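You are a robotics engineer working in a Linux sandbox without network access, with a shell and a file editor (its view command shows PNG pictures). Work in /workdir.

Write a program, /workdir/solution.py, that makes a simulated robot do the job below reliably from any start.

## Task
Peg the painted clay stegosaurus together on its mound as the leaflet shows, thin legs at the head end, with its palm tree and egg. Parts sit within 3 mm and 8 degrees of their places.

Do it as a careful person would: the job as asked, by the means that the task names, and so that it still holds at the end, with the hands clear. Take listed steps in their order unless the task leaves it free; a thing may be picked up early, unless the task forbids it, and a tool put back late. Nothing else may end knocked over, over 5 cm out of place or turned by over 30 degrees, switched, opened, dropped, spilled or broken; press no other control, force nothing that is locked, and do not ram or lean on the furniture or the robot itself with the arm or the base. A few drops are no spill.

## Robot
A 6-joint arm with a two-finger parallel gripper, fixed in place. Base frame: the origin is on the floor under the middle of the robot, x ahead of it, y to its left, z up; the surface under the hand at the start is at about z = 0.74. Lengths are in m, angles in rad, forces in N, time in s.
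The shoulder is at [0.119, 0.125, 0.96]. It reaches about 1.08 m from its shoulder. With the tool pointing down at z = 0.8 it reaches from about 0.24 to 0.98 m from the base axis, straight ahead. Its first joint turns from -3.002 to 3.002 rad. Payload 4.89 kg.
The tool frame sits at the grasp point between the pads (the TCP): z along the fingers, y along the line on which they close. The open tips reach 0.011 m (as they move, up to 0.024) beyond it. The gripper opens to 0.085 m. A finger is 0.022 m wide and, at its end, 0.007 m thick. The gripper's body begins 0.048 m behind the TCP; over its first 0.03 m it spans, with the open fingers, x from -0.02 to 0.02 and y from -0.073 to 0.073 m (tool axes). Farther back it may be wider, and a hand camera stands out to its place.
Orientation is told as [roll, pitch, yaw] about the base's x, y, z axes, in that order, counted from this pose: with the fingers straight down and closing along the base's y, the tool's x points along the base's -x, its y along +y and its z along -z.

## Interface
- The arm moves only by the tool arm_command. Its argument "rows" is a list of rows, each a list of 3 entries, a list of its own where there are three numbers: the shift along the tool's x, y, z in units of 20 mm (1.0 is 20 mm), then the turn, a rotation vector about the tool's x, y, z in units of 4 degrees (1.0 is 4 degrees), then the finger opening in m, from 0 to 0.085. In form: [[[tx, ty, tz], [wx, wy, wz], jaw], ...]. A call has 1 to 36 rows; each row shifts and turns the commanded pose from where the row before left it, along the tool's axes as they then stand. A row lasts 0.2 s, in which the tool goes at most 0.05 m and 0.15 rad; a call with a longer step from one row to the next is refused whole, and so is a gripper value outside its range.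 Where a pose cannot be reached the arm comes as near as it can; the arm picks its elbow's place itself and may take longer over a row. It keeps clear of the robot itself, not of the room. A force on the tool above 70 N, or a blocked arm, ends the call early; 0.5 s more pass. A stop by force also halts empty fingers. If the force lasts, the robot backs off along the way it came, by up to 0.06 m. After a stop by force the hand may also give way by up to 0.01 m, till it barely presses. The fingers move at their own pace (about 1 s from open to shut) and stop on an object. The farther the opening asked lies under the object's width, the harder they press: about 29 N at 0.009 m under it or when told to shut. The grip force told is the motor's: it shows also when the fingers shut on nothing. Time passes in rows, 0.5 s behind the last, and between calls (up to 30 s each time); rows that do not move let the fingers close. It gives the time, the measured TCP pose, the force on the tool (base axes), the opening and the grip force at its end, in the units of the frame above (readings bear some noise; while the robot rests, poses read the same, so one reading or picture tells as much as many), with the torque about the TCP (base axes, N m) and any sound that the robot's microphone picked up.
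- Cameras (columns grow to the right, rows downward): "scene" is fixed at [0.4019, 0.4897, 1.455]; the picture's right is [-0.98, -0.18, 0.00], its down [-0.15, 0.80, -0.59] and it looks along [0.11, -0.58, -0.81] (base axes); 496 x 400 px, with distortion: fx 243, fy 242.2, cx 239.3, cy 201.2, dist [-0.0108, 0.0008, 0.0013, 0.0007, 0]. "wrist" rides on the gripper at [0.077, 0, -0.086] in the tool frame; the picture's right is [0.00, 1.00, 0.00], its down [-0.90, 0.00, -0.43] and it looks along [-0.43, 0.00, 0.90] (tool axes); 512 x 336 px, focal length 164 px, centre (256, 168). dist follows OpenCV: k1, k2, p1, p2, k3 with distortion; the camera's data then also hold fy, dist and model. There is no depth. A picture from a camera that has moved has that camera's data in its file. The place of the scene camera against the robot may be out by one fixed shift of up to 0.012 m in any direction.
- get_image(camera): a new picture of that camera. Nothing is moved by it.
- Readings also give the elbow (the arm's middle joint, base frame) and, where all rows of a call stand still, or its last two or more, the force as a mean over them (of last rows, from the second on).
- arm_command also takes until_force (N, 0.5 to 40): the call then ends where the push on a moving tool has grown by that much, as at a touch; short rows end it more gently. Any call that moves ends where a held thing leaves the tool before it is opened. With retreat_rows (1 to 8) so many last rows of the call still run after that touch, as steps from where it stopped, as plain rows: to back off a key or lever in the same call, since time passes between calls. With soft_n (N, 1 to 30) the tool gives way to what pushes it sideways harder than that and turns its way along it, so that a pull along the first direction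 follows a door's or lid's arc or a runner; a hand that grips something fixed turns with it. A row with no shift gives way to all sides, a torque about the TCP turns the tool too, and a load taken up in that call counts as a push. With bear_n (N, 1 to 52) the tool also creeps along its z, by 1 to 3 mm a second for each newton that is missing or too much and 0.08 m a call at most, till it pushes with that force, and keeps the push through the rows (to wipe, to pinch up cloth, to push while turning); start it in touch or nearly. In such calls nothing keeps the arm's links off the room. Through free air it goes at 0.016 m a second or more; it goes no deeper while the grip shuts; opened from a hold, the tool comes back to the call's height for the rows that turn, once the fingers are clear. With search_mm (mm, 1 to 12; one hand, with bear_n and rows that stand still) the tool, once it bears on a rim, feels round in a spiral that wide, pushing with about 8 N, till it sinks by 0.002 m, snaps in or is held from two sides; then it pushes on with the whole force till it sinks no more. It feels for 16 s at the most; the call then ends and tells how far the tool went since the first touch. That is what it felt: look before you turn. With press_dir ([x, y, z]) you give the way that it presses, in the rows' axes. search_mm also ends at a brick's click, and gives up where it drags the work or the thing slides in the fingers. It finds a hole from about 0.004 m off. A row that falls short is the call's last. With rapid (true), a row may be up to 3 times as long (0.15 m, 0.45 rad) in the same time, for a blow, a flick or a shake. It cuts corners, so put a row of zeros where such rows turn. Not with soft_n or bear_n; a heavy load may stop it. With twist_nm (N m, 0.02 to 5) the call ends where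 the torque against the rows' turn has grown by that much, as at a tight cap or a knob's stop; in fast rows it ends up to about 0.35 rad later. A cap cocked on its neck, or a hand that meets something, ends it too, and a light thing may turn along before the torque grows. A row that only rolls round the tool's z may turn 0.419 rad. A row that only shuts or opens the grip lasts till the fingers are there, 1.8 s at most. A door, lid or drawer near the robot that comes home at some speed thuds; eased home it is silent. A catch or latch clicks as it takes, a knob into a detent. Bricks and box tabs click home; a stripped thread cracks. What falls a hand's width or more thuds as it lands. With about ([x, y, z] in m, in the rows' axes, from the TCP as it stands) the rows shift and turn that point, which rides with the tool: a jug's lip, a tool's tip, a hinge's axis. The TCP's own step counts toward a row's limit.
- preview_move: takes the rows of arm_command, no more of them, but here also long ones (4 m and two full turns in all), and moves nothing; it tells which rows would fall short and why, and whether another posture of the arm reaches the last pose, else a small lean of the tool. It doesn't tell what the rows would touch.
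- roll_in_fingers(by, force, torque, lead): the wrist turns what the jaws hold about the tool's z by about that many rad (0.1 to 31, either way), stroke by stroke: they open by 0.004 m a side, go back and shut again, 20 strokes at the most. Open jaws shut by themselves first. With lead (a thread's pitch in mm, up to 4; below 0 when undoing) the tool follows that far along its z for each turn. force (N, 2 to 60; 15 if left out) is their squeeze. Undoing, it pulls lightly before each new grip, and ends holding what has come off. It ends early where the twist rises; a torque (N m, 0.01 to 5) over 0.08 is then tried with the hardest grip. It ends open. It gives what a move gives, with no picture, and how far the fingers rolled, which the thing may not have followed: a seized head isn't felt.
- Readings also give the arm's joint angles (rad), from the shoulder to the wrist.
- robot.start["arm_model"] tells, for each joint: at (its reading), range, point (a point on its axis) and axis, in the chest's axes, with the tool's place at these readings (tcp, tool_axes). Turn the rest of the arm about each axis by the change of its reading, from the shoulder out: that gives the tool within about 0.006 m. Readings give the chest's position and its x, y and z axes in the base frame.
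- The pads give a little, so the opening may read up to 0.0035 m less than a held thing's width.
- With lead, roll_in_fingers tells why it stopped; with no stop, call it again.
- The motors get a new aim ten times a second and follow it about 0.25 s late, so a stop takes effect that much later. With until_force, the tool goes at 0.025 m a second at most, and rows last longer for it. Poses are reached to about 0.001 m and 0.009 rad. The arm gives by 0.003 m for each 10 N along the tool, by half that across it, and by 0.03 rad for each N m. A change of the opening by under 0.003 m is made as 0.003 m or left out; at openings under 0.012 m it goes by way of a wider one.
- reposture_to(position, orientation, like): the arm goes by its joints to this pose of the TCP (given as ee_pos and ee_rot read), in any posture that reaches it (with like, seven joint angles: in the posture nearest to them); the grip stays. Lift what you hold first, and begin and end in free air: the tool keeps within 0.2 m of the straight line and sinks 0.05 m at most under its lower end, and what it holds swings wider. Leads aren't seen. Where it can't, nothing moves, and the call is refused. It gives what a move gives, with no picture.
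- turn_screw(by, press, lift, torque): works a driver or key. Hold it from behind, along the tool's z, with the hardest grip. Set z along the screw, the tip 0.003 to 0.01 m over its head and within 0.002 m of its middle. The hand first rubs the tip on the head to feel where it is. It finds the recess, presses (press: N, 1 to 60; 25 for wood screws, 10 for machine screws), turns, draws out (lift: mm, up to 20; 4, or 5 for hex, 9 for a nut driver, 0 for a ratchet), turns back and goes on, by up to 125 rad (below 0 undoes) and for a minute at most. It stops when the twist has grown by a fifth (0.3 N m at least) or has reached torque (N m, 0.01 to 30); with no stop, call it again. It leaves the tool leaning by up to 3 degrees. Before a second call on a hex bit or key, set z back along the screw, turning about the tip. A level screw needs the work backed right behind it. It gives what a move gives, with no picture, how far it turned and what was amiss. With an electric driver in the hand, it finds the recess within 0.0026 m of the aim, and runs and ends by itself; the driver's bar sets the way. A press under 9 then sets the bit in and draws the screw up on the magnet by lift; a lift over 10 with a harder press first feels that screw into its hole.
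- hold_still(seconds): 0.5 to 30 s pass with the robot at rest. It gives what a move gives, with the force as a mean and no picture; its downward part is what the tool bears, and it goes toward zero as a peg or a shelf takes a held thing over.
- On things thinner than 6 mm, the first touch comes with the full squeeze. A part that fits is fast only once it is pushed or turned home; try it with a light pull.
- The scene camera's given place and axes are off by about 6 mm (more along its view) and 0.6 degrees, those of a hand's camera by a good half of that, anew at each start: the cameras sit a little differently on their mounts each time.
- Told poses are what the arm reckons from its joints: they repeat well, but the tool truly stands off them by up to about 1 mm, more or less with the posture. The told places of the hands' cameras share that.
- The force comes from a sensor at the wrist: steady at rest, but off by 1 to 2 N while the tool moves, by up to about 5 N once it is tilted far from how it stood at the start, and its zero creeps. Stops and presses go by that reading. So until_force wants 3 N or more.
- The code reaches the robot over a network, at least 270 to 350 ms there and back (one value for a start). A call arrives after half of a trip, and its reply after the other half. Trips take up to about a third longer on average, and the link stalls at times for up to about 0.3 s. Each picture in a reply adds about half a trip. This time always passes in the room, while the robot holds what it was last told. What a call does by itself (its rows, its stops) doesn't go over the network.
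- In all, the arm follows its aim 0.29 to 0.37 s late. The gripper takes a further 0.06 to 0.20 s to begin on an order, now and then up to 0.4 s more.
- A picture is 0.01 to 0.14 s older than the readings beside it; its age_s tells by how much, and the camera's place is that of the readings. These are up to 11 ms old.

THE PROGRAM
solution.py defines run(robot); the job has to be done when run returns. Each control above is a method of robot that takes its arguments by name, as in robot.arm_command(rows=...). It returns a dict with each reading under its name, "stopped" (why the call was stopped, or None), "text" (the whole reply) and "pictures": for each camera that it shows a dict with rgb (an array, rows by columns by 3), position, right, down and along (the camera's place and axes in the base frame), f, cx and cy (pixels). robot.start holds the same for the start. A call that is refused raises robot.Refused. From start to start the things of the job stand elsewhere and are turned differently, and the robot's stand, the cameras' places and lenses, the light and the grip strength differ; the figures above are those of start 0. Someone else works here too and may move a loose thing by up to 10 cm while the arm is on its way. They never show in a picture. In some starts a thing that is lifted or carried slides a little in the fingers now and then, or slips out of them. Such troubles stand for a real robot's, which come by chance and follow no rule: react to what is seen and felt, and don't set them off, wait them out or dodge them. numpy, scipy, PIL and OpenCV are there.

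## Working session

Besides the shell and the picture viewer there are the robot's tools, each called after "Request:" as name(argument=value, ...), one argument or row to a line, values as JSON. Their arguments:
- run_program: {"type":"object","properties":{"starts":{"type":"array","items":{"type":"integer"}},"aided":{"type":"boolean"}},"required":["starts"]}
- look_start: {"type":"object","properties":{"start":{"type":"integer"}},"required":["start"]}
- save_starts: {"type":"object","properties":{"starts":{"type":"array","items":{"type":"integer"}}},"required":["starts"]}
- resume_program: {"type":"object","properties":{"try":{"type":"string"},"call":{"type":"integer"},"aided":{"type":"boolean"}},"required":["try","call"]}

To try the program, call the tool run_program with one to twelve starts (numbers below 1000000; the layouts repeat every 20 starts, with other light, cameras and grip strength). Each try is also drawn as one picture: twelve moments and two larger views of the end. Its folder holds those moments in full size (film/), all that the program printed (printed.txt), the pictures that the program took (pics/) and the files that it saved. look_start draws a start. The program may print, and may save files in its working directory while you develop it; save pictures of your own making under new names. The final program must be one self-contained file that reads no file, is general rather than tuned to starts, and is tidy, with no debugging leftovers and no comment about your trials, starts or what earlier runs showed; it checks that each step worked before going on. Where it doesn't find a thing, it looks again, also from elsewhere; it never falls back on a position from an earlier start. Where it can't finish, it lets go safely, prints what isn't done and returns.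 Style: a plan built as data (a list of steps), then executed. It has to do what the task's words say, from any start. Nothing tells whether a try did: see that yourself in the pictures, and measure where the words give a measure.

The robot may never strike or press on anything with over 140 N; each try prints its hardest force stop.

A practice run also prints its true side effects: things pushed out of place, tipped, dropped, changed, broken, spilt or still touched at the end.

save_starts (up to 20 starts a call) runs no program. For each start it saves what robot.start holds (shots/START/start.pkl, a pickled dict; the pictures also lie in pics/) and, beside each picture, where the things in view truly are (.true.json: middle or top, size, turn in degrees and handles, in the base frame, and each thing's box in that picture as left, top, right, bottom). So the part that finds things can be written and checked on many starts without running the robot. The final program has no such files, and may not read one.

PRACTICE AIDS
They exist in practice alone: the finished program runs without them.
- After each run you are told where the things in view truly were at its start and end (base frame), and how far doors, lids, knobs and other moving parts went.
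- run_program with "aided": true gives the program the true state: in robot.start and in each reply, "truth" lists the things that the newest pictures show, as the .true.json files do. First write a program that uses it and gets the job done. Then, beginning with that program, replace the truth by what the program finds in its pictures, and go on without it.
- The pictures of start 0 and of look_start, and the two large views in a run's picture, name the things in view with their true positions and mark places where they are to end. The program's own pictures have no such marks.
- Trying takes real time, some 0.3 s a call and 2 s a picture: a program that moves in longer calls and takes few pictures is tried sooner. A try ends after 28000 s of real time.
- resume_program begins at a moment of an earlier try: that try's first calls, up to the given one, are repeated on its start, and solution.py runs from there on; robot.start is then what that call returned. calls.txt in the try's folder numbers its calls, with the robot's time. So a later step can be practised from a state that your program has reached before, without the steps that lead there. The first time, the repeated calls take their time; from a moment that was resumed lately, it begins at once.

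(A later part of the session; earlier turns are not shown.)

```bash
cd /workdir && cat src/a_geom.py src/b_kit.py src/c_hand.py
```

```text
"""Peg the clay stegosaurus together on its mound, in the order of the leaflet.

The wrist camera is first calibrated on the holes of the mound. Parts are found by their paint and
measured by fitting outline models to the pictures. PLAN lists the steps; each one is picked,
measured in the hand, pegged in under a force guard, let go and checked by eye.
"""
from collections import namedtuple
from itertools import combinations, permutations, product

import cv2
import numpy as np
from scipy.optimize import least_squares
from scipy.spatial import ConvexHull
from scipy.spatial.transform import Rotation

MM = 0.001
DEG = np.pi / 180
X, Y, Z = np.eye(3)


# ---------------------------------------------------------------------------------------------
# Poses: 4 x 4 matrices, metres and radians
# ---------------------------------------------------------------------------------------------

def pose(place=(0, 0, 0), axes=np.eye(3)):
    T = np.eye(4)
    T[:3, :3], T[:3, 3] = axes, place
    return T


def turn(vector, about=(0, 0, 0)):
    """The rotation by this rotation vector about a point."""
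    R = Rotation.from_rotvec(vector).as_matrix()
    return pose(np.asarray(about) - R @ about, R)


def flat_pose(x, y, z, yaw):
    return pose((x, y, z)) @ turn(Z * yaw)


def inverse(T):
    return pose(-T[:3, :3].T @ T[:3, 3], T[:3, :3].T)


def apply(T, points):
    return np.asarray(points) @ T[:3, :3].T + T[:3, 3]


def unit(vector):
    return vector / np.linalg.norm(vector)


def rotvec(T):
    return Rotation.from_matrix(T[:3, :3]).as_rotvec()


def heading(T):
    return np.arctan2(T[1, 0], T[0, 0])


def angle_between(a, b):
    return np.arccos(np.clip(a @ b, -1, 1))


def swing(a, b):
    """The shortest rotation vector that takes direction a to direction b."""
    axis = np.cross(a, b)
    size = np.linalg.norm(axis)
    return axis / size * angle_between(a, b) if size > 1e-9 else np.zeros(3)


def ramp(value, zero, one):
    return np.clip((value - zero) / (one - zero), 0, 1)


# ---------------------------------------------------------------------------------------------
# The kit. Sizes are in mm. A part's frame has its origin at the foot, x toward the head, z up.
# ---------------------------------------------------------------------------------------------

MOUND_HEIGHT = 20 * MM
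RACK_HEIGHT = 14 * MM
BOARD_THICKNESS = 12 * MM
TABLE_GUESS = 0.74

Piece = namedtuple("Piece", "paint points normal", defaults=[None])

# A solid is bounded by planes that face these ways.
FACINGS = np.unique([np.round(unit(np.array(v, float)), 6) for v in product(range(-2, 3), repeat=3) if any(v)], axis=0)


def lathe(profile, count=24):
    """Points of a round solid, from (z, radius) pairs."""
    angles = np.arange(count) * 2 * np.pi / count
    return np.array([[r * np.cos(a), r * np.sin(a), z] for z, r in profile for a in angles]) * MM


def loft(sections, power=2.0, count=40):
    """Points of a flat-bellied solid, from (x, half width, half height, middle height) sections."""
    angles = np.arange(count) * 2 * np.pi / count
    ring = np.c_[np.cos(angles), np.sin(angles)]
    ring = np.sign(ring) * abs(ring) ** (2 / power)
    return np.array([[x, w * a, max(0, z + h * b)] for x, w, h, z in sections for a, b in ring]) * MM


def block(xs, ys, zs):
    return np.array(list(product(xs, ys, zs)), float) * MM


def round_hole(x, y, z, radius):
    return Piece("hole", lathe([(z, radius)], 16) + np.array([x, y, 0]) * MM, Z)


class Kind:
    """A sort of part: convex pieces, how it stands at the start, and where it is gripped.

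    symmetry: the turns about z that leave it the same (0 for a round part).
    stand: the height of its foot over the board. sunk: how deep it stands in its rack.
    grip: the point between the pads, the width there, and how far the tips reach past that point.
    wobble: the degrees by which it may tilt between the pads.
    """

    def __init__(self, name, pieces, symmetry=1, stand=0.0, grip=((0, 0, 0), 0, 0), wobble=0.0):
        self.name, self.pieces, self.symmetry, self.wobble = name, pieces, symmetry, wobble
        self.paint = pieces[0].paint
        self.stand = stand * MM
        self.sunk = RACK_HEIGHT - self.stand if stand else 0.0
        self.grip_point, self.width, self.overlap = np.array(grip[0]) * MM, grip[1] * MM, grip[2] * MM
        self.solids = [piece.points for piece in pieces if piece.paint != "hole"]
        self.points = np.vstack(self.solids)
        self.middle = (self.points.min(0) + self.points.max(0)) / 2
        painted = np.vstack([piece.points for piece in pieces if piece.paint == self.paint])
        self.paint_middle = (painted.min(0) + painted.max(0)) / 2
        self.radius = np.linalg.norm(self.points - self.middle, axis=1).max()
        self.bounds = np.array([(points @ FACINGS.T).max(0) for points in self.solids])
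        self.skin = np.vstack([skin_points(points, np.clip(self.radius / 20, 2.5 * MM, 6 * MM))
                               for points in self.solids])

    def gap(self, points):
        """The least distance of points in this frame from the part; below 0 where one lies inside."""
        points = points[np.linalg.norm(points - self.middle, axis=1) < self.radius + 0.03]
        heights = points @ FACINGS.T
        return min((heights - bounds).max(1).min(initial=0.03) for bounds in self.bounds)


class Thing:
    """A part and its pose; home is where it belongs, views are the pictures that it was found in."""

    def __init__(self, kind, T, views=()):
        self.kind, self.pose, self.home, self.views = kind, T, T, list(views)

    @property
    def middle(self):
        return apply(self.pose, self.kind.middle)

    def solids(self):
        return [apply(self.pose, points) for points in self.kind.solids]

    def hides(self, eye, points):
        """Which points lie behind this thing, as seen from the eye."""
        back = inverse(self.pose)
        start = apply(back, eye)
        rays = apply(back, points) - start
        passing = np.linalg.norm(np.cross(self.kind.middle - start, rays), axis=1) / np.linalg.norm(rays, axis=1)
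        near, hidden = passing < self.kind.radius, np.zeros(len(points), bool)
        if near.any():
            rates = rays[near] @ FACINGS.T + 1e-12
            for bounds in self.kind.bounds:
                shares = (bounds - FACINGS @ start) / rates
                enter, leave = np.where(rates < 0, shares, 0).max(1), np.where(rates > 0, shares, 9).min(1)
                hidden[near] |= (enter < leave) & (enter < 0.98)
        return hidden


def skin_points(points, gap):
    """Points spread over the surface of a convex solid, about a gap apart."""
    faces = points[ConvexHull(points, qhull_options="QJ").simplices]
    spread = []
    for a, b, c in faces:
        n = int(max(np.linalg.norm(b - a), np.linalg.norm(c - a), np.linalg.norm(c - b)) / gap) + 1
        i, j = np.triu_indices(n + 1)
        spread.append(a + np.outer(i / n, b - a) + np.outer((j - i) / n, c - a))
    spread = np.vstack(spread)
    return spread[np.unique(np.round(spread / gap), axis=0, return_index=True)[1]]


def leg_kind(name, radius):
    return Kind(name, [
        Piece("green", lathe([(18.3, radius - 0.17), (44.5, radius - 0.68), (46, radius - 1.68)], 32)),
        Piece(None, lathe([(12, radius), (17, radius)])),
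        Piece(None, lathe([(0, 1.8), (1.5, 2.6), (12, 2.6)], 12)),
        Piece("peg", lathe([(46, 2.6), (54.5, 2.6), (56, 1.7)], 12)),
    ], symmetry=0, stand=2, grip=((0, 0, 30), 2 * radius, 12))


def plate_kind(paint, half_width, waist, top):
    outline = [(5.5, 15), (half_width, waist - 1), (half_width, waist + 1), (1.2, top)]
    blade = np.vstack([block((-x, x), (-3.2, 3.2), [z]) for x, z in outline])
    return Kind(paint + " plate", [Piece(paint, blade), Piece(paint, block((-5.7, 5.7), (-2.6, 2.6), (0, 16)))],
                symmetry=2, stand=2, grip=((0, 0, 28), 7, 6))


def body_kind():
    half = [(0, 28, 41.3), (22, 27.8, 40.5), (40, 25.9, 39), (54, 23.3, 34), (64, 20.4, 29.8), (71.7, 16.5, 24)]
    pieces = [Piece("green", loft([(s * x, w, h, 15.7) for x, w, h in half for s in (-1, 1) if x or s > 0], 2.38))]
    for x, z, slope in [(-52, 50.4, 2.1), (-27, 55.4, 0.75), (0, 56.6, 0), (27, 55.4, -0.75), (52, 50.4, -2.1)]:
        rim = np.vstack([block([x + s * 6.1], (-3.03, 3.03), [z + s * slope]) for s in (-1, 1)])
        pieces.append(Piece("hole", rim, Z))
    pieces += [Piece("hole", block([s * 71.7], (-4, 4), (10, 18)), s * X) for s in (-1, 1)]
    return Kind("body", pieces, symmetry=2, grip=((0, 0, 22), 57, 10))


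def crown_kind():
    angles = np.arange(16) * np.pi / 8
    leaf = np.array([[17.85 + 8.8 * np.cos(a), 5.2 * np.sin(a), z] for a in angles for z in (11.4, 15.8)]) * MM
    pieces = [Piece("green", apply(turn(Z * k * np.pi / 4), leaf)) for k in range(8)]
    return Kind("palm crown", pieces + [Piece("green", lathe([(0, 8.4), (20, 8), (26, 3)]))],
                symmetry=8, grip=((0, 0, 13.5), 54, 8.5))


THIN_LEG = leg_kind("thin leg", 10)
THICK_LEG = leg_kind("thick leg", 13)
BODY = body_kind()
HEAD = Kind("head", [
    Piece("green", loft([(0, 14.76, 15.6, 10.72), (31.3, 11.59, 12.17, 10.84)])),
    Piece("green", loft([(29.3, 11.83, 11.18, 9.67), (34.3, 13.55, 13.06, 9.89), (41.3, 13.69, 13.69, 9.6),
                         (49.3, 11.64, 12.32, 9.64), (56.3, 9.34, 9.33, 9.19), (61.3, 5.28, 5.43, 9.51),
                         (63, 2, 1.8, 9.57)])),
    Piece("peg", block((-17.3, 0), (-4, 4), (7, 15))),
], grip=((27, 0, 10.5), 26, 7.5))
TAIL = Kind("tail", [
    Piece("green", loft([(0, 14.87, 15.7, 10.4), (-30.8, 12.84, 13.33, 9), (-62.8, 9.97, 11.97, 7.78),
                         (-88.8, 7.54, 8.44, 7.06), (-91.1, 5.53, 6.21, 7)])),
    Piece("peg", block((0, 17.5), (-4, 4), (7, 15))),
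    round_hole(-48, 0, 20.7, 2.06), round_hole(-76, 0, 16.6, 2.06),
], grip=((-30, 0, 9.5), 26, 7))
YELLOW_PLATE = plate_kind("yellow", 9.5, 24.3, 34.9)
ORANGE_PLATE = plate_kind("orange", 11.1, 26.5, 40)
RED_PLATE = plate_kind("red", 12.5, 29.6, 47)
SPIKE = Kind("tail spike", [
    Piece("cream", lathe([(17.2, 5), (20, 6.2), (26, 5.9), (34, 4), (43.5, 0.8)], 20)),
    Piece("peg", lathe([(0, 1.1), (1.2, 1.8), (17, 1.8)], 12)),
], symmetry=0, stand=1, grip=((0, 0, 22.5), 12, 5.5), wobble=3)
EGG = Kind("egg", [
    Piece("blue", lathe([(0, 2), (2, 5.3), (6, 8.5), (11, 9.7), (17, 9.6), (22, 7.7), (25.5, 5.2), (27.8, 1)], 32)),
], symmetry=0, stand=7, grip=((0, 0, 14.5), 20, 4))
TRUNK = Kind("palm trunk", [
    Piece("bark", lathe([(12, 8.6), (60, 7.9), (110.5, 6.85)])),
    Piece(None, lathe([(0, 2), (1.5, 3), (12, 3)], 12)),
    Piece("peg", lathe([(111, 3.2), (119, 3.2), (121, 2)], 12)),
], symmetry=0, stand=2, grip=((0, 0, 90), 15.2, 8))
CROWN = crown_kind()

# The mound's frame lies on its top, amid the four leg holes; the egg's hollow is at the head end.
MOUND_HOLES = np.array([[30, 15.5, 0], [30, -15.5, 0], [-30, 15.5, 0], [-30, -15.5, 0], [-82, -43, 0]]) * MM
MOUND_OUTLINE = np.array([[128 * np.sign(np.cos(a)) * abs(np.cos(a)) ** 0.5,
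                           72 * np.sign(np.sin(a)) * abs(np.sin(a)) ** 0.5, z]
                          for a in np.arange(40) * np.pi / 20 for z in (-20, 0)]) * MM
MOUND = Kind("mound", [Piece(None, MOUND_OUTLINE), round_hole(75, 36, 0, 9)]
             + [round_hole(x, y, 0, 2.8) for x, y, _ in MOUND_HOLES / MM])

RACK = Kind("rack", [Piece(None, block((-20, 20), (-20, 20), (0, RACK_HEIGHT / MM)))])

# What the kit holds, in the order in which it is told apart: large things first.
CONTENTS = [BODY, TAIL, HEAD, CROWN, THICK_LEG, THICK_LEG, THIN_LEG, THIN_LEG, TRUNK, EGG, RED_PLATE,
            ORANGE_PLATE, ORANGE_PLATE, YELLOW_PLATE, YELLOW_PLATE, SPIKE, SPIKE]


# ---------------------------------------------------------------------------------------------
# The hand, as boxes in the tool frame
# ---------------------------------------------------------------------------------------------

DOWN = pose(axes=np.diag([-1.0, 1.0, -1.0]))
WIDE_OPEN = 0.085


def tip_reach(opening):
    """How far the finger tips stand beyond the tool point."""
    return 0.024 - 0.057 * (1 - np.sqrt(1 - ((opening / 2 - 0.0063) / 0.057) ** 2))


def finger_boxes(opening):
    """Pads, finger links and palm, each as its low and its high corner."""
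    tip, inner = tip_reach(opening) / MM, opening / 2 / MM
    boxes = [[(-20, -73, -80), (20, 73, -48)]]
    for half_depth, near, far, low, high in [
            (11, inner, inner + 7.5, tip - 38, tip),
            (11, inner + 6, inner + 14, tip - 38, tip - 17),
            (19.5, inner + 1, inner + 20, tip - 52, tip - 38),
            (19.5, min(inner + 1, 0.6 * inner + 8), min(inner + 45, 75), -50, tip - 50)]:
        boxes += [[(-half_depth, near, low), (half_depth, far, high)],
                  [(-half_depth, -far, low), (half_depth, -near, high)]]
    return np.array(boxes) * MM


WRIST_BOXES = np.array([[(-39, -48, -135), (39, 48, -72)], [(-52, -52, -300), (52, 52, -135)],
                        [(30, -24, -125), (102, 24, -76)]]) * MM


def hand_boxes(opening):
    return np.concatenate([finger_boxes(opening), WRIST_BOXES])


def box_clearance(boxes, points):
    """The least distance of any point from any box; below 0 where one lies inside."""
    points = points[((points > boxes[:, 0].min(0) - 0.02) & (points < boxes[:, 1].max(0) + 0.02)).all(1)]
    if len(points) == 0:
        return 0.02
    gaps = np.maximum(boxes[:, None, 0] - points, points - boxes[:, None, 1])
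    return (np.linalg.norm(np.maximum(gaps, 0), axis=2) + np.minimum(gaps.max(2), 0)).min()


def box_corners(boxes):
    return np.array([corner for box in boxes for corner in product(*box.T)])
```

```bash
cd /workdir && cat src/d_vision.py
```

```text
# ---------------------------------------------------------------------------------------------
# Pictures
# ---------------------------------------------------------------------------------------------

# How much a pixel looks like each paint, from log(R/G), log(G/B) and its brightest channel.
PAINTS = {
    "green": lambda a, b, v: ramp(a, -0.03, -0.12) * ramp(b, 0.02, 0.11),
    "blue": lambda a, b, v: ramp(a, -0.03, -0.09) * ramp(b, 0.08, 0.02) * ramp(v, 50, 80),
    "red": lambda a, b, v: ramp(a, 0.33, 0.5) * ramp(a - 1.6 * b, 0, 0.15),
    "orange": lambda a, b, v: (ramp(a + b, 0.72, 0.97) * ramp(a - 0.36 * b, 0, 0.08)
                               * ramp(1.6 * b - a, 0, 0.15) * ramp(v, 60, 100)),
    "yellow": lambda a, b, v: (ramp(b, 0.42, 0.6) * ramp(0.36 * b - a, 0, 0.08)
                               * ramp(a, -0.12, -0.05) * ramp(v, 45, 80)),
    "cream": lambda a, b, v: ramp(a + b, 0.42, 0.32) * ramp(a + b, 0.06, 0.14) * ramp(a, -0.05, 0) * ramp(v, 55, 85),
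    "bark": lambda a, b, v: ramp(a, 0.22, 0.3) * ramp(v, 150, 115),
    "wood": lambda a, b, v: ramp(a, 0.03, 0.08) * ramp(b, 0.12, 0.18) * ramp(b, 0.6, 0.5) * ramp(v, 90, 120),
    "warm": lambda a, b, v: ramp(a, 0.02, 0.12) * ramp(a + b, 0.25, 0.45),
    "dim cream": lambda a, b, v: PAINTS["cream"](a, b, 2 * v),
    "dim blue": lambda a, b, v: PAINTS["blue"](a, b, 2 * v),
}
# What the paints look like in the shade between the fingers.
SHADED = {"red": "warm", "orange": "warm", "yellow": "warm", "cream": "dim cream", "blue": "dim blue"}
WOOD_TINT = np.array([0.205, 0.275])
EDGE_OFFSETS = np.arange(-9, 9.01, 0.5)
EDGE_METRIC = np.array([[0.2, 0.2, 0.2], [1, -1, 0], [0, 0.7, -0.7]], np.float32).T


def sample(image, uv):
    """The image at these pixel places (an array of rows by columns by 2)."""
    uv = np.clip(uv, -1e4, 1e4).astype(np.float32)
    return cv2.remap(image, uv[..., 0], uv[..., 1], cv2.INTER_LINEAR)


def told_camera_pose(picture):
    axes = np.array([picture["right"], picture["down"], picture["along"]], float).T
    return pose(picture["position"], Rotation.from_matrix(axes).as_matrix())


class Camera:
    """The wrist camera: its told place on the tool, and the error of that which calibration finds."""

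    def __init__(self, mount):
        self.mount = mount
        self.error = np.eye(4)
        self.tint = np.zeros(2)

    def place_on_tool(self):
        return self.mount @ self.error


class View:
    """One wrist picture, with the pose of the tool and the opening of the fingers."""

    def __init__(self, picture, camera, opening):
        self.camera, self.opening = camera, opening
        self.held = []
        self.rgb = np.asarray(picture["rgb"], np.float32)
        self.size = np.array(self.rgb.shape[1::-1])
        self.focal = np.array([picture["f"], picture.get("fy", picture["f"])])
        self.centre = np.array([picture["cx"], picture["cy"]]) - 0.5
        self.told = told_camera_pose(picture)
        self.tool = self.told @ inverse(camera.mount)
        soft = cv2.GaussianBlur(self.rgb, (0, 0), 0.6) + 6
        self.chroma = np.log(soft[..., :2] / soft[..., 1:])
        self.bright = soft.max(2)
        self.masks = {}
        self.pads = self.cover([apply(self.tool, box_corners([box])) for box in finger_boxes(opening)[1:3]])

    @property
    def eye(self):
        return self.told @ self.camera.error

    def paint(self, name):
        if name not in self.masks:
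            a, b = np.moveaxis(self.chroma - self.camera.tint, 2, 0)
            self.masks[name] = PAINTS[name](a, b, self.bright).astype(np.float32)
        return self.masks[name]

    def project(self, points, eye=None):
        q = apply(inverse(self.eye if eye is None else eye), points)
        return q[..., :2] / np.maximum(q[..., 2:], MM) * self.focal + self.centre

    def on_plane(self, uv, z):
        """Where the rays of these pixels meet the level plane at height z."""
        eye = self.eye
        rays = np.c_[(uv - self.centre) / self.focal, np.ones(len(uv))] @ eye[:3, :3].T
        return eye[:3, 3] + rays * ((z - eye[2, 3]) / np.minimum(rays[:, 2], -1e-3))[:, None]

    def sees(self, points, margin=8):
        """Which points lie in the picture and not behind the hand."""
        uv = self.project(points)
        inside = ((uv > margin) & (uv < self.size - 1 - margin)).all(1)
        start = self.camera.place_on_tool()[:3, 3]
        rays = apply(inverse(self.tool), points) - start
        rays[abs(rays) < 1e-9] = 1e-9
        for low, high in finger_boxes(self.opening):
            a, b = (low - start) / rays, (high - start) / rays
            enter, leave = np.minimum(a, b).max(1), np.maximum(a, b).min(1)
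            inside &= ~((enter < leave) & (enter < 0.985) & (leave > 0))
        return inside

    def cover(self, solids, grow=0):
        """The mask of the pixels that these convex solids take up."""
        mask = np.zeros(self.rgb.shape[:2], np.uint8)
        for points in solids:
            if apply(inverse(self.eye), points)[:, 2].min() > 5 * MM:
                hull = cv2.convexHull(np.round(self.project(points) * 8).astype(np.int32))
                cv2.fillConvexPoly(mask, hull, 1, shift=3)
        return cv2.dilate(mask, np.ones((2 * grow + 1, 2 * grow + 1), np.uint8))

    def hand_mask(self):
        boxes = finger_boxes(self.opening)
        return self.cover([apply(self.tool, box_corners([box])) for box in boxes], grow=3)

    def edges(self, uv, normals, paint, reach):
        """Search along each normal for the paint's edge: its offset, a weight, and if all is paint."""
        lines = uv[:, None] + EDGE_OFFSETS[None, :, None] * normals[:, None]
        colours = sample(self.rgb, lines)
        offsets = EDGE_OFFSETS[4:-4]
        blind = np.zeros(len(uv), bool)
        if paint == "hole":
            light = colours.sum(2) + 15
            gate = ramp(1 - light[:, 1:-7] / light[:, 7:-1], 0.15, 0.4)
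        elif paint == "peg":
            wooden = ramp(sample(self.chroma[..., 0], lines), 0.04, 0.12)
            gate = 0.7 * wooden[:, 1:-7]
        else:
            member = sample(self.paint(paint), lines)
            gate = np.clip(member[:, :-8] - member[:, 8:], 0, 1)
            middle = len(EDGE_OFFSETS) // 2
            blind = member[:, middle - 4:middle + 8].min(1) > 0.5
        slope = np.linalg.norm((colours[:, 6:-2] - colours[:, 2:-6]) @ EDGE_METRIC, axis=2)
        peak = np.zeros(slope.shape, bool)
        peak[:, 1:-1] = (slope[:, 1:-1] >= slope[:, :-2]) & (slope[:, 1:-1] > slope[:, 2:])
        score = gate * slope * peak * np.exp(-0.5 * (offsets / reach) ** 2) * (abs(offsets) <= 2 * reach)
        best, row = np.clip(score.argmax(1), 1, len(offsets) - 2), np.arange(len(uv))
        before, top, after = slope[row, best - 1], slope[row, best], slope[row, best + 1]
        fine = np.clip(0.5 * (before - after) / np.minimum(before - 2 * top + after, -1e-6), -0.5, 0.5)
        weights = gate[row, best] * ramp(top, 5, 20) * (score[row, best] > 0)
        return offsets[best] + 0.5 * fine, weights, blind

    def dark_spots(self):
        """The middles of the small dark spots that lie on wood or clay."""
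        light = self.rgb.max(2)
        around = cv2.medianBlur(light.astype(np.uint8), 15).astype(np.float32)
        wooden = cv2.blur(self.paint("wood"), (15, 15))
        dark = np.clip(1 - light / np.maximum(around, 30), 0, 1)
        count, labels, stats, _ = cv2.connectedComponentsWithStats((dark > 0.27).astype(np.uint8))
        spots = []
        for label in range(1, count):
            left, top, width, height, area = stats[label]
            if not 3 <= area <= 160 or max(width, height) > 2.2 * min(width, height) + 1 or min(left, top) < 2:
                continue
            window = np.s_[top - 1:top + height + 1, left - 1:left + width + 1]
            near = cv2.dilate((labels[window] == label).astype(np.uint8), np.ones((3, 3), np.uint8))
            weights = ramp(dark[window], 0.1, 0.6) * near
            if wooden[window].mean() > 0.45:
                v, u = np.indices(weights.shape)
                spots.append(np.array([(weights * u).sum(), (weights * v).sum()]) / weights.sum() + (left - 1, top - 1))
        return np.array(spots).reshape(-1, 2)


# ---------------------------------------------------------------------------------------------
# Measuring a part: its outline is fitted to the edges in the pictures
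# ---------------------------------------------------------------------------------------------

Fit = namedtuple("Fit", "pose support seen misfit")

# How far from the outline an edge is looked for, in pixels, round by round.
REACHES, WIDE_REACHES = (3, 2, 1.2, 1.2), (4, 3, 2, 1.2, 1.2)


def hull_sides(corners):
    """The sides of a convex polygon: their vectors, lengths and outward normals."""
    sides = np.roll(corners, -1, 0) - corners
    lengths = np.maximum(np.linalg.norm(sides, axis=1), 1e-9)
    return sides, lengths, np.c_[sides[:, 1], -sides[:, 0]] / lengths[:, None]


def outline(view, kind, T, floor, others):
    """Per piece: the paint, the points of its visible outline, their pixels and their normals."""
    eye = view.eye
    hulls = []
    for piece in kind.pieces:
        points = apply(T, piece.points)
        if piece.paint is None or (points - eye[:3, 3]).dot(eye[:3, 2]).min() < 0.015:
            continue
        if piece.paint == "hole" and (T[:3, :3] @ piece.normal) @ unit(eye[:3, 3] - points.mean(0)) < 0.45:
            continue
        uv = view.project(points)
        order = cv2.convexHull(uv.astype(np.float32), returnPoints=False)[:, 0]
        hulls.append((piece.paint, points[order], uv[order]) + hull_sides(uv[order]))
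    for index, (paint, points, corners, sides, lengths, normals) in enumerate(hulls):
        if lengths.sum() > 3000:
            continue
        ends = np.cumsum(lengths)
        along = np.arange(0.3, ends[-1], 1.5)
        side = np.searchsorted(ends, along)
        share = (1 - (ends[side] - along) / lengths[side])[:, None]
        spots = points[side] * (1 - share) + np.roll(points, -1, 0)[side] * share
        uv, normal = view.project(spots), normals[side]
        keep = view.sees(spots) & (spots[:, 2] > floor) & (sample(view.pads, (uv + normal)[None])[0] == 0)
        for other, (other_paint, other_points, other_corners, _, _, other_normals) in enumerate(hulls):
            if other == index or "hole" in (paint, other_paint):
                continue
            outside = ((uv + 1.5 * normal) @ other_normals.T - (other_corners * other_normals).sum(1)).max(1) > 0
            if paint == "peg":
                nearer = np.linalg.norm(spots - eye[:3, 3], axis=1) < np.linalg.norm(
                    other_points - eye[:3, 3], axis=1).min() + 2 * MM
                outside |= nearer
            keep &= outside
        for thing in others:
            keep[keep] = ~thing.hides(eye[:3, 3], spots[keep])
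        if keep.any():
            yield paint, spots[keep], uv[keep], normal[keep]


def fit(kind, guess, views, spread, frame=None, floor=-np.inf, others=(), reaches=REACHES, in_hand=False,
        first=(0, 0, 0)):
    """The pose that best explains the pictures.

    spread: how far it may be from the guess, in mm along and degrees about the axes of the frame.
    floor, others: what lies under this height or behind these things is hidden.
    in_hand: poses are told in the tool's frame, so that pictures from different places agree.
    first: the shift from the guess at which the search begins.
    """
    frame = pose(apply(guess, kind.middle)) if frame is None else frame
    prior = 1 / (np.array(spread, float) * np.repeat([MM, DEG], 3)) ** 2
    change = np.r_[first, 0.0, 0.0, 0.0]

    def moved():
        return frame @ pose(change[:3]) @ turn(change[3:]) @ inverse(frame) @ guess

    for reach in reaches:
        T, found = moved(), []
        for view in views:
            base = view.tool if in_hand else np.eye(4)
            for paint, spots, uv, normal in outline(view, kind, base @ T, floor, list(others) + view.held):
                offsets, weights, blind = view.edges(uv, normal, SHADED.get(paint, paint) if in_hand else paint, reach)
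                found.append((view, base, apply(inverse(base @ T), spots), uv + offsets[:, None] * normal,
                              normal, weights, blind, np.full(len(uv), paint != "peg")))
        if not found:
            return Fit(guess, 0.0, 0, np.inf)
        weights, blind, painted = (np.concatenate([item[k] for item in found]) for k in (5, 6, 7))
        trust = weights / 0.3 ** 2 / max(1.0, weights.sum() / (14 * len(views)))
        for _ in range(3):
            T, misses, slopes = moved(), [], []
            for view, base, spots, target, normal, *_ in found:
                eye, axes = view.eye, base @ frame
                world = apply(base @ T, spots)
                q = apply(inverse(eye), world)
                pull = normal * view.focal / q[:, 2:]
                pull = np.c_[pull, -(pull * q[:, :2]).sum(1) / q[:, 2]] @ eye[:3, :3].T @ axes[:3, :3]
                misses.append(((view.project(world) - target) * normal).sum(1))
                slopes.append(np.c_[pull, np.cross(apply(inverse(axes), world) - change[:3], pull)])
            miss, slope = np.concatenate(misses), np.vstack(slopes)
            robust = trust / (1 + (miss / (0.4 * reach)) ** 2)
            change -= np.linalg.solve(slope.T @ (slope * robust[:, None]) + np.diag(prior),
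                                      slope.T @ (robust * miss) + prior * change)
    agrees = (weights > 0.15) & (abs(miss) < 1.0) & painted
    counted = max((painted & (agrees | ~blind)).sum(), 0.5 * painted.sum(), 1)
    misfit = np.where(weights > 0.15, np.minimum(abs(miss), 1.5), 1.5) ** 2
    return Fit(moved(), agrees.sum() / counted, int(painted.sum()), misfit.mean())


def fit_held(held, view):
    """A held part's pose on the tool: much as it was gripped, unless the picture shows that it has slid."""
    kind = held.kind

    def fitted(spread, **options):
        return fit(kind, held.home, [view], spread, frame=pose(apply(held.home, kind.grip_point)), in_hand=True,
                   **options)

    def covered(result):
        solids = [apply(view.tool @ result.pose, piece.points) for piece in kind.pieces if piece.paint == kind.paint]
        return (2 * view.paint(SHADED.get(kind.paint, kind.paint))[view.cover(solids) > view.pads] - 1).sum()

    down = view.tool[:3, :3].T @ -Z
    firm = fitted((0.25, 0.4, 0.15, 0.6 + kind.wobble, 0.4 + kind.wobble, 1.5), reaches=REACHES[1:])
    slid = [fitted((0.6, 0.4, 3, 0.6 + kind.wobble, 3, 1.5), first=down * slide * MM) for slide in (0, 4, 8, 12)]
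    slid = [result for result in slid if result.support > 0.5 and covered(result) > 0.93 * covered(firm) - 5]
    if slid:
        best = min(slid, key=lambda result: result.misfit + 8 * np.linalg.norm((result.pose - firm.pose)[:3, 3]))
        if best.misfit < firm.misfit - 0.2:
            return best.pose
    return firm.pose if firm.support > 0.4 else held.home


# ---------------------------------------------------------------------------------------------
# Finding things: pictures are laid on a level plane and matched with footprints
# ---------------------------------------------------------------------------------------------

class Area:
    """A level rectangle, as a grid of cells."""

    def __init__(self, frame, half_size, cell=1.5 * MM):
        self.frame, self.half_size, self.cell = frame, np.asarray(half_size), cell
        xs, ys = (np.arange(-half, half, cell) for half in half_size)
        x, y = np.meshgrid(xs, ys)
        self.points = apply(frame, np.dstack([x, y, np.zeros_like(x)]))

    def lay(self, view, image, z):
        """An image of this view, as it falls on the area at height z."""
        points = self.points.copy()
        points[..., 2] = z
        return sample(image, view.project(points))

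    def holds(self, point, margin=0.0):
        return (abs(apply(inverse(self.frame), point)[:2]) < self.half_size + margin).all()


def find_board(view):
    """The largest wooden patch at table height, as an Area; None if there is none."""
    z = TABLE_GUESS + BOARD_THICKNESS
    area = Area(pose((*view.tool[:2, 3], z)), (0.45, 0.65), 4 * MM)
    wood = (area.lay(view, view.paint("wood"), z) > 0.5).astype(np.uint8)
    wood = cv2.morphologyEx(wood, cv2.MORPH_OPEN, np.ones((3, 3), np.uint8))
    wood = cv2.morphologyEx(wood, cv2.MORPH_CLOSE, np.ones((3, 3), np.uint8))
    count, labels, stats, _ = cv2.connectedComponentsWithStats(wood)
    if count < 2 or stats[1:, 4].max() * area.cell ** 2 < 0.05:
        return None
    patch = area.points[labels == 1 + stats[1:, 4].argmax()][:, :2]
    middle, size, angle = cv2.minAreaRect(patch.astype(np.float32))
    yaw = angle * DEG + (np.pi / 2 if size[0] > size[1] else 0)
    yaw = (yaw + np.pi / 2) % np.pi - np.pi / 2
    return Area(flat_pose(*middle, z, yaw), np.sort(size) / 2)


def wood_tint(view, board):
    """The camera's colour cast, from the board's wood."""
    z = board.frame[2, 3]
    wood = (board.lay(view, view.paint("wood"), z) > 0.9) & (board.lay(view, view.rgb.max(2), z) < 240)
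    if wood.sum() < 500:
        return np.zeros(2)
    return np.clip(np.median(board.lay(view, view.chroma, z)[wood], axis=0) - WOOD_TINT, -0.08, 0.08)


def find_mound(view, z):
    """The mound's pose, from the pattern of its five peg holes near height z; None if unseen."""
    spots = view.on_plane(view.dark_spots(), z)
    seen, holes = spots[:, 0] + 1j * spots[:, 1], MOUND_HOLES[:, 0] + 1j * MOUND_HOLES[:, 1]
    best = (3 * MM, None, None)
    for first, last in permutations(seen, 2):
        factor = (last - first) / (holes[4] - holes[0])
        if abs(abs(factor) - 1) < 0.15:
            misses = abs((first + (holes - holes[0]) * factor)[:, None] - seen).min(1)
            if misses.max() < best[0]:
                best = (misses.max(), first - holes[0] * factor, factor)
    _, middle, factor = best
    if middle is None:
        return None
    eye = view.eye[:3, 3]
    return flat_pose(*(eye + ([middle.real, middle.imag, z] - eye) / abs(factor)), np.angle(factor))


def calibrate(camera, views, mound):
    """Set the camera's error from pictures of the mound's holes; give the mound's pose and the misfit."""
    spots = [view.dark_spots() for view in views]
    state = np.r_[np.zeros(6), mound[:3, 3], heading(mound)]

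    def expected(state, view):
        eye = view.told @ pose(state[:3]) @ turn(state[3:6])
        return view.project(apply(flat_pose(*state[6:]), MOUND_HOLES), eye)

    def misses(state, pairs):
        pixels = [(expected(state, view)[holes] - uv).ravel() / 0.2 for view, holes, uv in pairs]
        return np.concatenate(pixels + [state[:3] / (3 * MM), state[3:6] / (0.4 * DEG)])

    for slack in (16, 3):
        pairs = []
        for view, seen in zip(views, spots):
            wanted = expected(state, view)
            shifts = (seen[None] - wanted[:, None]).reshape(-1, 2)
            shifts = shifts[np.linalg.norm(shifts, axis=1) < slack]
            if len(shifts):
                gaps = np.linalg.norm(wanted[None, :, None] + shifts[:, None, None] - seen, axis=3)
                gaps = gaps[np.minimum(gaps.min(2), 3).sum(1).argmin()]
                holes = np.flatnonzero(gaps.min(1) < 2.5)
                if len(holes) >= 3:
                    pairs.append((view, holes, seen[gaps.argmin(1)[holes]]))
        if len(pairs) < 4:
            return None, np.inf
        result = least_squares(misses, state, args=(pairs,), loss="soft_l1", x_scale=MM)
        state = result.x
    camera.error = pose(state[:3]) @ turn(state[3:6])
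    return flat_pose(*state[6:]), 0.2 * np.median(abs(result.fun[:-6]))


def footprint(kind, T, floor, cell):
    """A pattern that answers 1 to the painted footprint of a part at this pose, its middle at the centre."""
    middle = apply(T, kind.middle)
    shapes = [apply(T, piece.points) for piece in kind.pieces if piece.paint == kind.paint]
    shapes = [(points[points[:, 2] > floor] - middle)[:, :2] / cell for points in shapes]
    half = int(max(abs(points).max() for points in shapes if len(points))) + 7
    inside = np.zeros((2 * half + 1, 2 * half + 1), np.uint8)
    for points in shapes:
        if len(points):
            cv2.fillConvexPoly(inside, cv2.convexHull(np.round((points + half) * 8).astype(np.int32)), 1, shift=3)
    distance = cv2.distanceTransform(1 - inside, cv2.DIST_L2, 3)
    ring = (distance > 1.5) & (distance < 6)
    return (inside / inside.sum() - ring / ring.sum()).astype(np.float32)


def propose(kind, rest, floor, area, views, taken, count):
    """Likely poses of a part that lies like rest, but anywhere in the area and turned any way.

    taken: per view, the mask of the pixels that other things take up.
    """
    heights = np.concatenate([apply(rest, piece.points)[:, 2] for piece in kind.pieces if piece.paint == kind.paint])
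    low, high = max(heights.min(), floor), heights.max()
    levels = [(low + high) / 2] if high - low < 0.07 else np.linspace(low + 0.015, high - 0.015, 4)
    votes, voters = 0.0, 0.0
    for (view, blocked), z in product(zip(views, taken), levels):
        free = (1 - blocked).astype(np.float32)
        votes = votes + area.lay(view, view.paint(kind.paint) * free, z)
        voters = voters + area.lay(view, free, z)
    plan = (votes / np.maximum(voters, 0.7 * len(levels)) * (voters > 0.5)) ** 2
    upright = rest[2, 2] > 0.99
    if upright and kind.symmetry == 0:
        yaws = [0.0]
    else:
        yaws = np.arange(0, 2 * np.pi / (kind.symmetry if upright else 1) - 1e-6, 11.25 * DEG)
    turned = [turn(Z * yaw) @ rest for yaw in yaws]
    scores = np.array([cv2.filter2D(plan, -1, footprint(kind, T, floor, area.cell), borderType=cv2.BORDER_CONSTANT)
                       for T in turned])
    best, poses = scores.max(0), []
    for _ in range(count):
        row, column = np.unravel_index(best.argmax(), best.shape)
        if best[row, column] < 0.12:
            break
        T = turn(Z * heading(area.frame)) @ turned[scores[:, row, column].argmax()]
        T[:2, 3] += area.points[row, column, :2] - apply(T, kind.middle)[:2]
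        poses.append(T)
        cv2.circle(best, (int(column), int(row)), int(0.015 / area.cell), 0.0, -1)
    return poses
```

```bash
cd /workdir && cat src/e_arm.py src/f_plan.py src/g_scene.py
```

```text
# ---------------------------------------------------------------------------------------------
# The arm
# ---------------------------------------------------------------------------------------------

MAX_ROWS = 36
MAX_YAW = 125 * DEG

# The arm reaches its poses in whole steps of about this length and angle.
GRID, NOTCH = 1.08 * MM, 0.009


def tool_pose(place, yaw=0.0, pitch=0.0):
    """A pose of the tool: fingers down, pitched about the closing line, then turned about the vertical."""
    return pose(place) @ turn(Z * yaw) @ turn(Y * pitch) @ DOWN


def yaw_and_lean(tool):
    """A tool pose's turn about the vertical, and the rotation vector of its lean before that turn."""
    _, _, z, w = Rotation.from_matrix((tool @ DOWN)[:3, :3]).as_quat()
    yaw = (2 * np.arctan2(z, w) + np.pi) % (2 * np.pi) - np.pi
    return yaw, rotvec(turn(-Z * yaw) @ tool @ DOWN)


def between(start, goal, shares):
    """Tool poses on the straight way; the wrist never turns through its back."""
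    (yaw_a, lean_a), (yaw_b, lean_b) = yaw_and_lean(start), yaw_and_lean(goal)
    return [pose(start[:3, 3] + share * (goal - start)[:3, 3]) @ turn(Z * (yaw_a + share * (yaw_b - yaw_a)))
            @ turn(lean_a + share * (lean_b - lean_a)) @ DOWN for share in shares]


def separation(start, goal):
    """The length of that way and the angle turned along it."""
    (yaw_a, lean_a), (yaw_b, lean_b) = yaw_and_lean(start), yaw_and_lean(goal)
    return np.linalg.norm((goal - start)[:3, 3]), np.hypot(yaw_b - yaw_a, np.linalg.norm(lean_b - lean_a))


def shifted(T, shift):
    return pose(shift) @ T


def nudged(T, nudge):
    """A pose shifted by the first three numbers and turned about its origin by the last three."""
    return pose(nudge[:3]) @ turn(nudge[3:], T[:3, 3]) @ T


def whole_steps(tool, goal, point, inward):
    """The nudge of whole steps that best brings a point of the tool onto its line to the goal.

    The shift does the coarse part; a notch of lean moves the point by less and does the rest.
    """
    across = np.eye(3) - np.outer(inward, inward)
    miss, askew = apply(goal, point) - apply(tool, point), rotvec(goal @ inverse(tool))
    options = []
    for notches in product((0, -1, 1), repeat=3):
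        lean = np.array(notches) * NOTCH
        rest = across @ (miss - np.cross(lean, tool[:3, :3] @ point))
        shift = np.round(rest / GRID) * GRID
        cost = (np.linalg.norm(across @ (rest - shift)) + 1.2 * np.sum((askew - lean) ** 2)
                + 0.12 * MM * (lean.any() or shift.any()) + 0.02 * MM * np.count_nonzero(lean))
        options.append((cost, np.r_[shift, lean]))
    return min(options, key=lambda option: option[0])[1]


class Arm:
    """Moves the tool through poses; keeps the latest readings, and as aim the pose that was commanded."""

    def __init__(self, robot):
        self.robot, self.reading = robot, robot.start
        self.aim, self.jaw = self.pose, min(self.width, WIDE_OPEN)
        self.camera = Camera(inverse(self.pose) @ told_camera_pose(robot.start["pictures"]["wrist"]))

    @property
    def pose(self):
        axes = Rotation.from_euler("xyz", self.reading["ee_rot"]).as_matrix()
        return pose(self.reading["ee_pos"], axes) @ DOWN

    @property
    def width(self):
        return self.reading["grip_width"]

    @property
    def force(self):
        return np.array(self.reading["ft_force"], float)

    def follow(self, legs, rest=1, **options):
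        """Go along legs, each a goal and the shift per row; False if the arm was stopped on the way."""
        rows = []
        for goal, pace in legs:
            length, angle = separation(self.aim, goal)
            count = int(np.ceil(max(length / pace, angle / min(0.13, 6 * pace)) - 1e-3))
            steps = np.r_[0.5, np.ones(count - 1), 0.5] if count > 1 else np.ones(count)
            for T in between(self.aim, goal, np.cumsum(steps) / max(count, 1)):
                step, self.aim = inverse(self.aim) @ T, T
                rows.append([(step[:3, 3] / 0.02).tolist(), (rotvec(step) / (4 * DEG)).tolist(), self.jaw])
        rows += [[[0, 0, 0], [0, 0, 0], self.jaw]] * rest
        for first in range(0, len(rows), MAX_ROWS):
            self.reading = self.robot.arm_command(rows=rows[first:first + MAX_ROWS], **options)
            if self.reading["stopped"]:
                self.aim = self.pose
                return False
        length, angle = separation(self.aim, self.pose)
        if length > 6 * MM or angle > 3 * DEG:
            self.aim = self.pose
            return False
        return True

    def feel(self, goals, force, pace=4 * MM):
        """Go slowly through these poses till the push grows by this force; True if it did not."""
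        return self.follow([(goal, pace) for goal in goals], until_force=force)

    def grip(self, opening):
        self.jaw = float(np.clip(opening, 0, WIDE_OPEN))
        self.follow([])

    def look(self):
        return View(self.robot.get_image(camera="wrist")["pictures"]["wrist"], self.camera, self.width)
# ---------------------------------------------------------------------------------------------
# The plan, in the order of the leaflet
# ---------------------------------------------------------------------------------------------

class Step:
    """Put a part of this kind on its host: seat and way are in the host's frame.

    depth: how far the peg goes in. press: whether the host bears a push once the peg is home.
    sag: the degrees by which the part hangs down once it is let go.
    """

    def __init__(self, name, kind, host, seat, way=-Z, depth=12.0, press=True, sag=0.0):
        self.name, self.kind, self.host, self.way, self.press = name, kind, host, way, press
        self.seat, self.depth = pose(np.array(seat) * MM), depth * MM
        reach = kind.points @ way
        self.tip = kind.points[reach > reach.max() - 0.1 * MM].mean(0)
        self.level = way[2] == 0
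        self.hover = self.depth + (5 if self.level else 14) * MM
        self.sag = turn(np.cross(way, Z) * sag * DEG, self.tip)


PLAN = [
    Step("front right leg", THIN_LEG, "mound", (30, -15.5, -12)),
    Step("hind right leg", THICK_LEG, "mound", (-30, -15.5, -12)),
    Step("front left leg", THIN_LEG, "mound", (30, 15.5, -12)),
    Step("hind left leg", THICK_LEG, "mound", (-30, 15.5, -12)),
    Step("body", BODY, "mound", (0, 0, 33.8), depth=10),
    Step("head", HEAD, "body", (73.2, 0, 3.2), way=-X, depth=15.9, sag=2),
    Step("tail", TAIL, "body", (-73.2, 0, 3.1), way=X, depth=16.1, sag=2.3),
    Step("front yellow plate", YELLOW_PLATE, "body", (52, 0, 36), depth=14.4),
    Step("front orange plate", ORANGE_PLATE, "body", (27, 0, 43.2)),
    Step("red plate", RED_PLATE, "body", (0, 0, 45)),
    Step("hind orange plate", ORANGE_PLATE, "body", (-27, 0, 43.2)),
    Step("hind yellow plate", YELLOW_PLATE, "body", (-52, 0, 36), depth=14.4),
    Step("inner tail spike", SPIKE, "tail", (-48, 0, 3.7), depth=17, press=False),
    Step("outer tail spike", SPIKE, "tail", (-76, 0, 3.1), depth=13.5, press=False),
    Step("egg", EGG, "mound", (75, 36, -7), depth=7),
    Step("palm trunk", TRUNK, "mound", (-82, -43, -12)),
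    Step("palm crown", CROWN, "palm trunk", (0, 0, 112), depth=9),
]

# How far a pegged part may stand from where it was last seen: mm along, degrees about its own axes.
PLAY = {MOUND: (1, 1, 0.05, 0.01, 0.01, 0.3), BODY: (1.5, 1, 0.2, 0.4, 0.4, 0.7),
        TAIL: (1.5, 1, 0.4, 1, 1, 1), TRUNK: (0.5, 0.5, 0.2, 1, 1, 0.01)}
# ---------------------------------------------------------------------------------------------
# What is known of the table, and what the hand has to keep clear of
# ---------------------------------------------------------------------------------------------

GOOD_SUPPORT = 0.55


class Obstacles:
    """Points on things, and on the ground, which is what the work stands on."""

    def __init__(self, things, ground, floor):
        self.things, self.ground, self.floor = things, ground, floor

    def gaps(self, tool, boxes, held=None):
        """How far the hand, with what it holds, is from things and from the ground at this pose."""
        lowest = apply(tool, box_corners(boxes))[:, 2].min()
        if held:
            lowest = min(lowest, apply(tool @ held.pose, held.kind.points)[:, 2].min())
        gaps = []
        for points in (self.things, self.ground):
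            points = apply(inverse(tool), points[points[:, 2] > lowest - 0.02])
            gaps.append(min(box_clearance(boxes, points),
                            held.kind.gap(apply(inverse(held.pose), points)) if held else np.inf))
        return np.array([gaps[0], min(gaps[1], lowest - self.floor)])


class Scene:
    """The board, the loose parts with their racks, and the parts that are in place, by name."""

    def __init__(self, board):
        self.board, self.loose, self.racks, self.placed = board, [], [], {}

    @property
    def floor(self):
        return self.board.frame[2, 3]

    def things(self, but=()):
        return [thing for thing in self.loose + list(self.placed.values()) if thing not in but]

    def parts(self, but=()):
        return [thing for thing in self.things(but) if thing.kind is not MOUND]

    def obstacles(self, but=(), host=None):
        """A host counts as ground. A leaning fence behind the board stands for the leaflet."""
        depth, length = self.board.half_size
        fence = apply(self.board.frame, [[depth + 0.02 + 0.4 * z, y, z] for z in np.arange(0, 0.2, 0.01)
                                         for y in np.arange(-length, length, 0.01)])
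        skins = [(thing.kind in (MOUND, RACK) or thing is host, apply(thing.pose, thing.kind.skin))
                 for thing in self.things(but) + self.racks]
        return Obstacles(np.vstack([fence] + [skin for low, skin in skins if not low]),
                         np.vstack([np.zeros((0, 3))] + [skin for low, skin in skins if low]), self.floor)

    def seat(self, step):
        return self.placed[step.host].pose @ step.seat

    def measure(self, part, views, slack, reaches=REACHES):
        """Fit a part that stands on the board or in its rack; slack is in mm."""
        spin = 0.01 if part.kind.symmetry == 0 else 2 * slack
        return fit(part.kind, part.pose, views, (slack, slack, 0.2, 0.05, 0.05, spin), reaches=reaches,
                   floor=self.floor + (RACK_HEIGHT if part.kind.stand else 0) + MM, others=self.parts(but=[part]))

    def find(self, kind, views, wanted=1):
        """Up to so many standing parts of this kind that are not known yet, the surest first."""
        known = [points for thing in self.parts() for points in thing.solids()]
        taken = [view.hand_mask() | view.cover(known, grow=1) for view in views]
        rest = pose(Z * (self.floor + kind.stand))
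        guesses = propose(kind, rest, self.floor + kind.stand + kind.sunk, self.board, views, taken, wanted + 3)
        if kind.symmetry == 1:
            guesses += [turn(Z * np.pi, apply(T, kind.paint_middle)) @ T for T in guesses]
        fits = []
        for T in guesses:
            middle = apply(T, kind.middle)
            near = sorted((view for view in views if view.sees(middle[None])[0]),
                          key=lambda view: np.linalg.norm(view.eye[:3, 3] - middle))[:3]
            fits.append((self.measure(Thing(kind, T), near, 4, reaches=WIDE_REACHES), near))
        found = []
        for result, near in sorted(fits, key=lambda item: -item[0].support):
            part = Thing(kind, result.pose, near)
            apart = all(other.kind.gap(apply(inverse(other.pose), part.middle[None])) > 2 * MM
                        for other in found + self.parts())
            if result.support > GOOD_SUPPORT and apart and len(found) < wanted:
                found.append(part)
        return found

    def missing(self):
        """The kinds that are not all known, each with the number that lacks."""
        known = [thing.kind for thing in self.things()]
        return [(kind, CONTENTS.count(kind) - known.count(kind)) for kind in dict.fromkeys(CONTENTS)
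                if CONTENTS.count(kind) > known.count(kind)]
```

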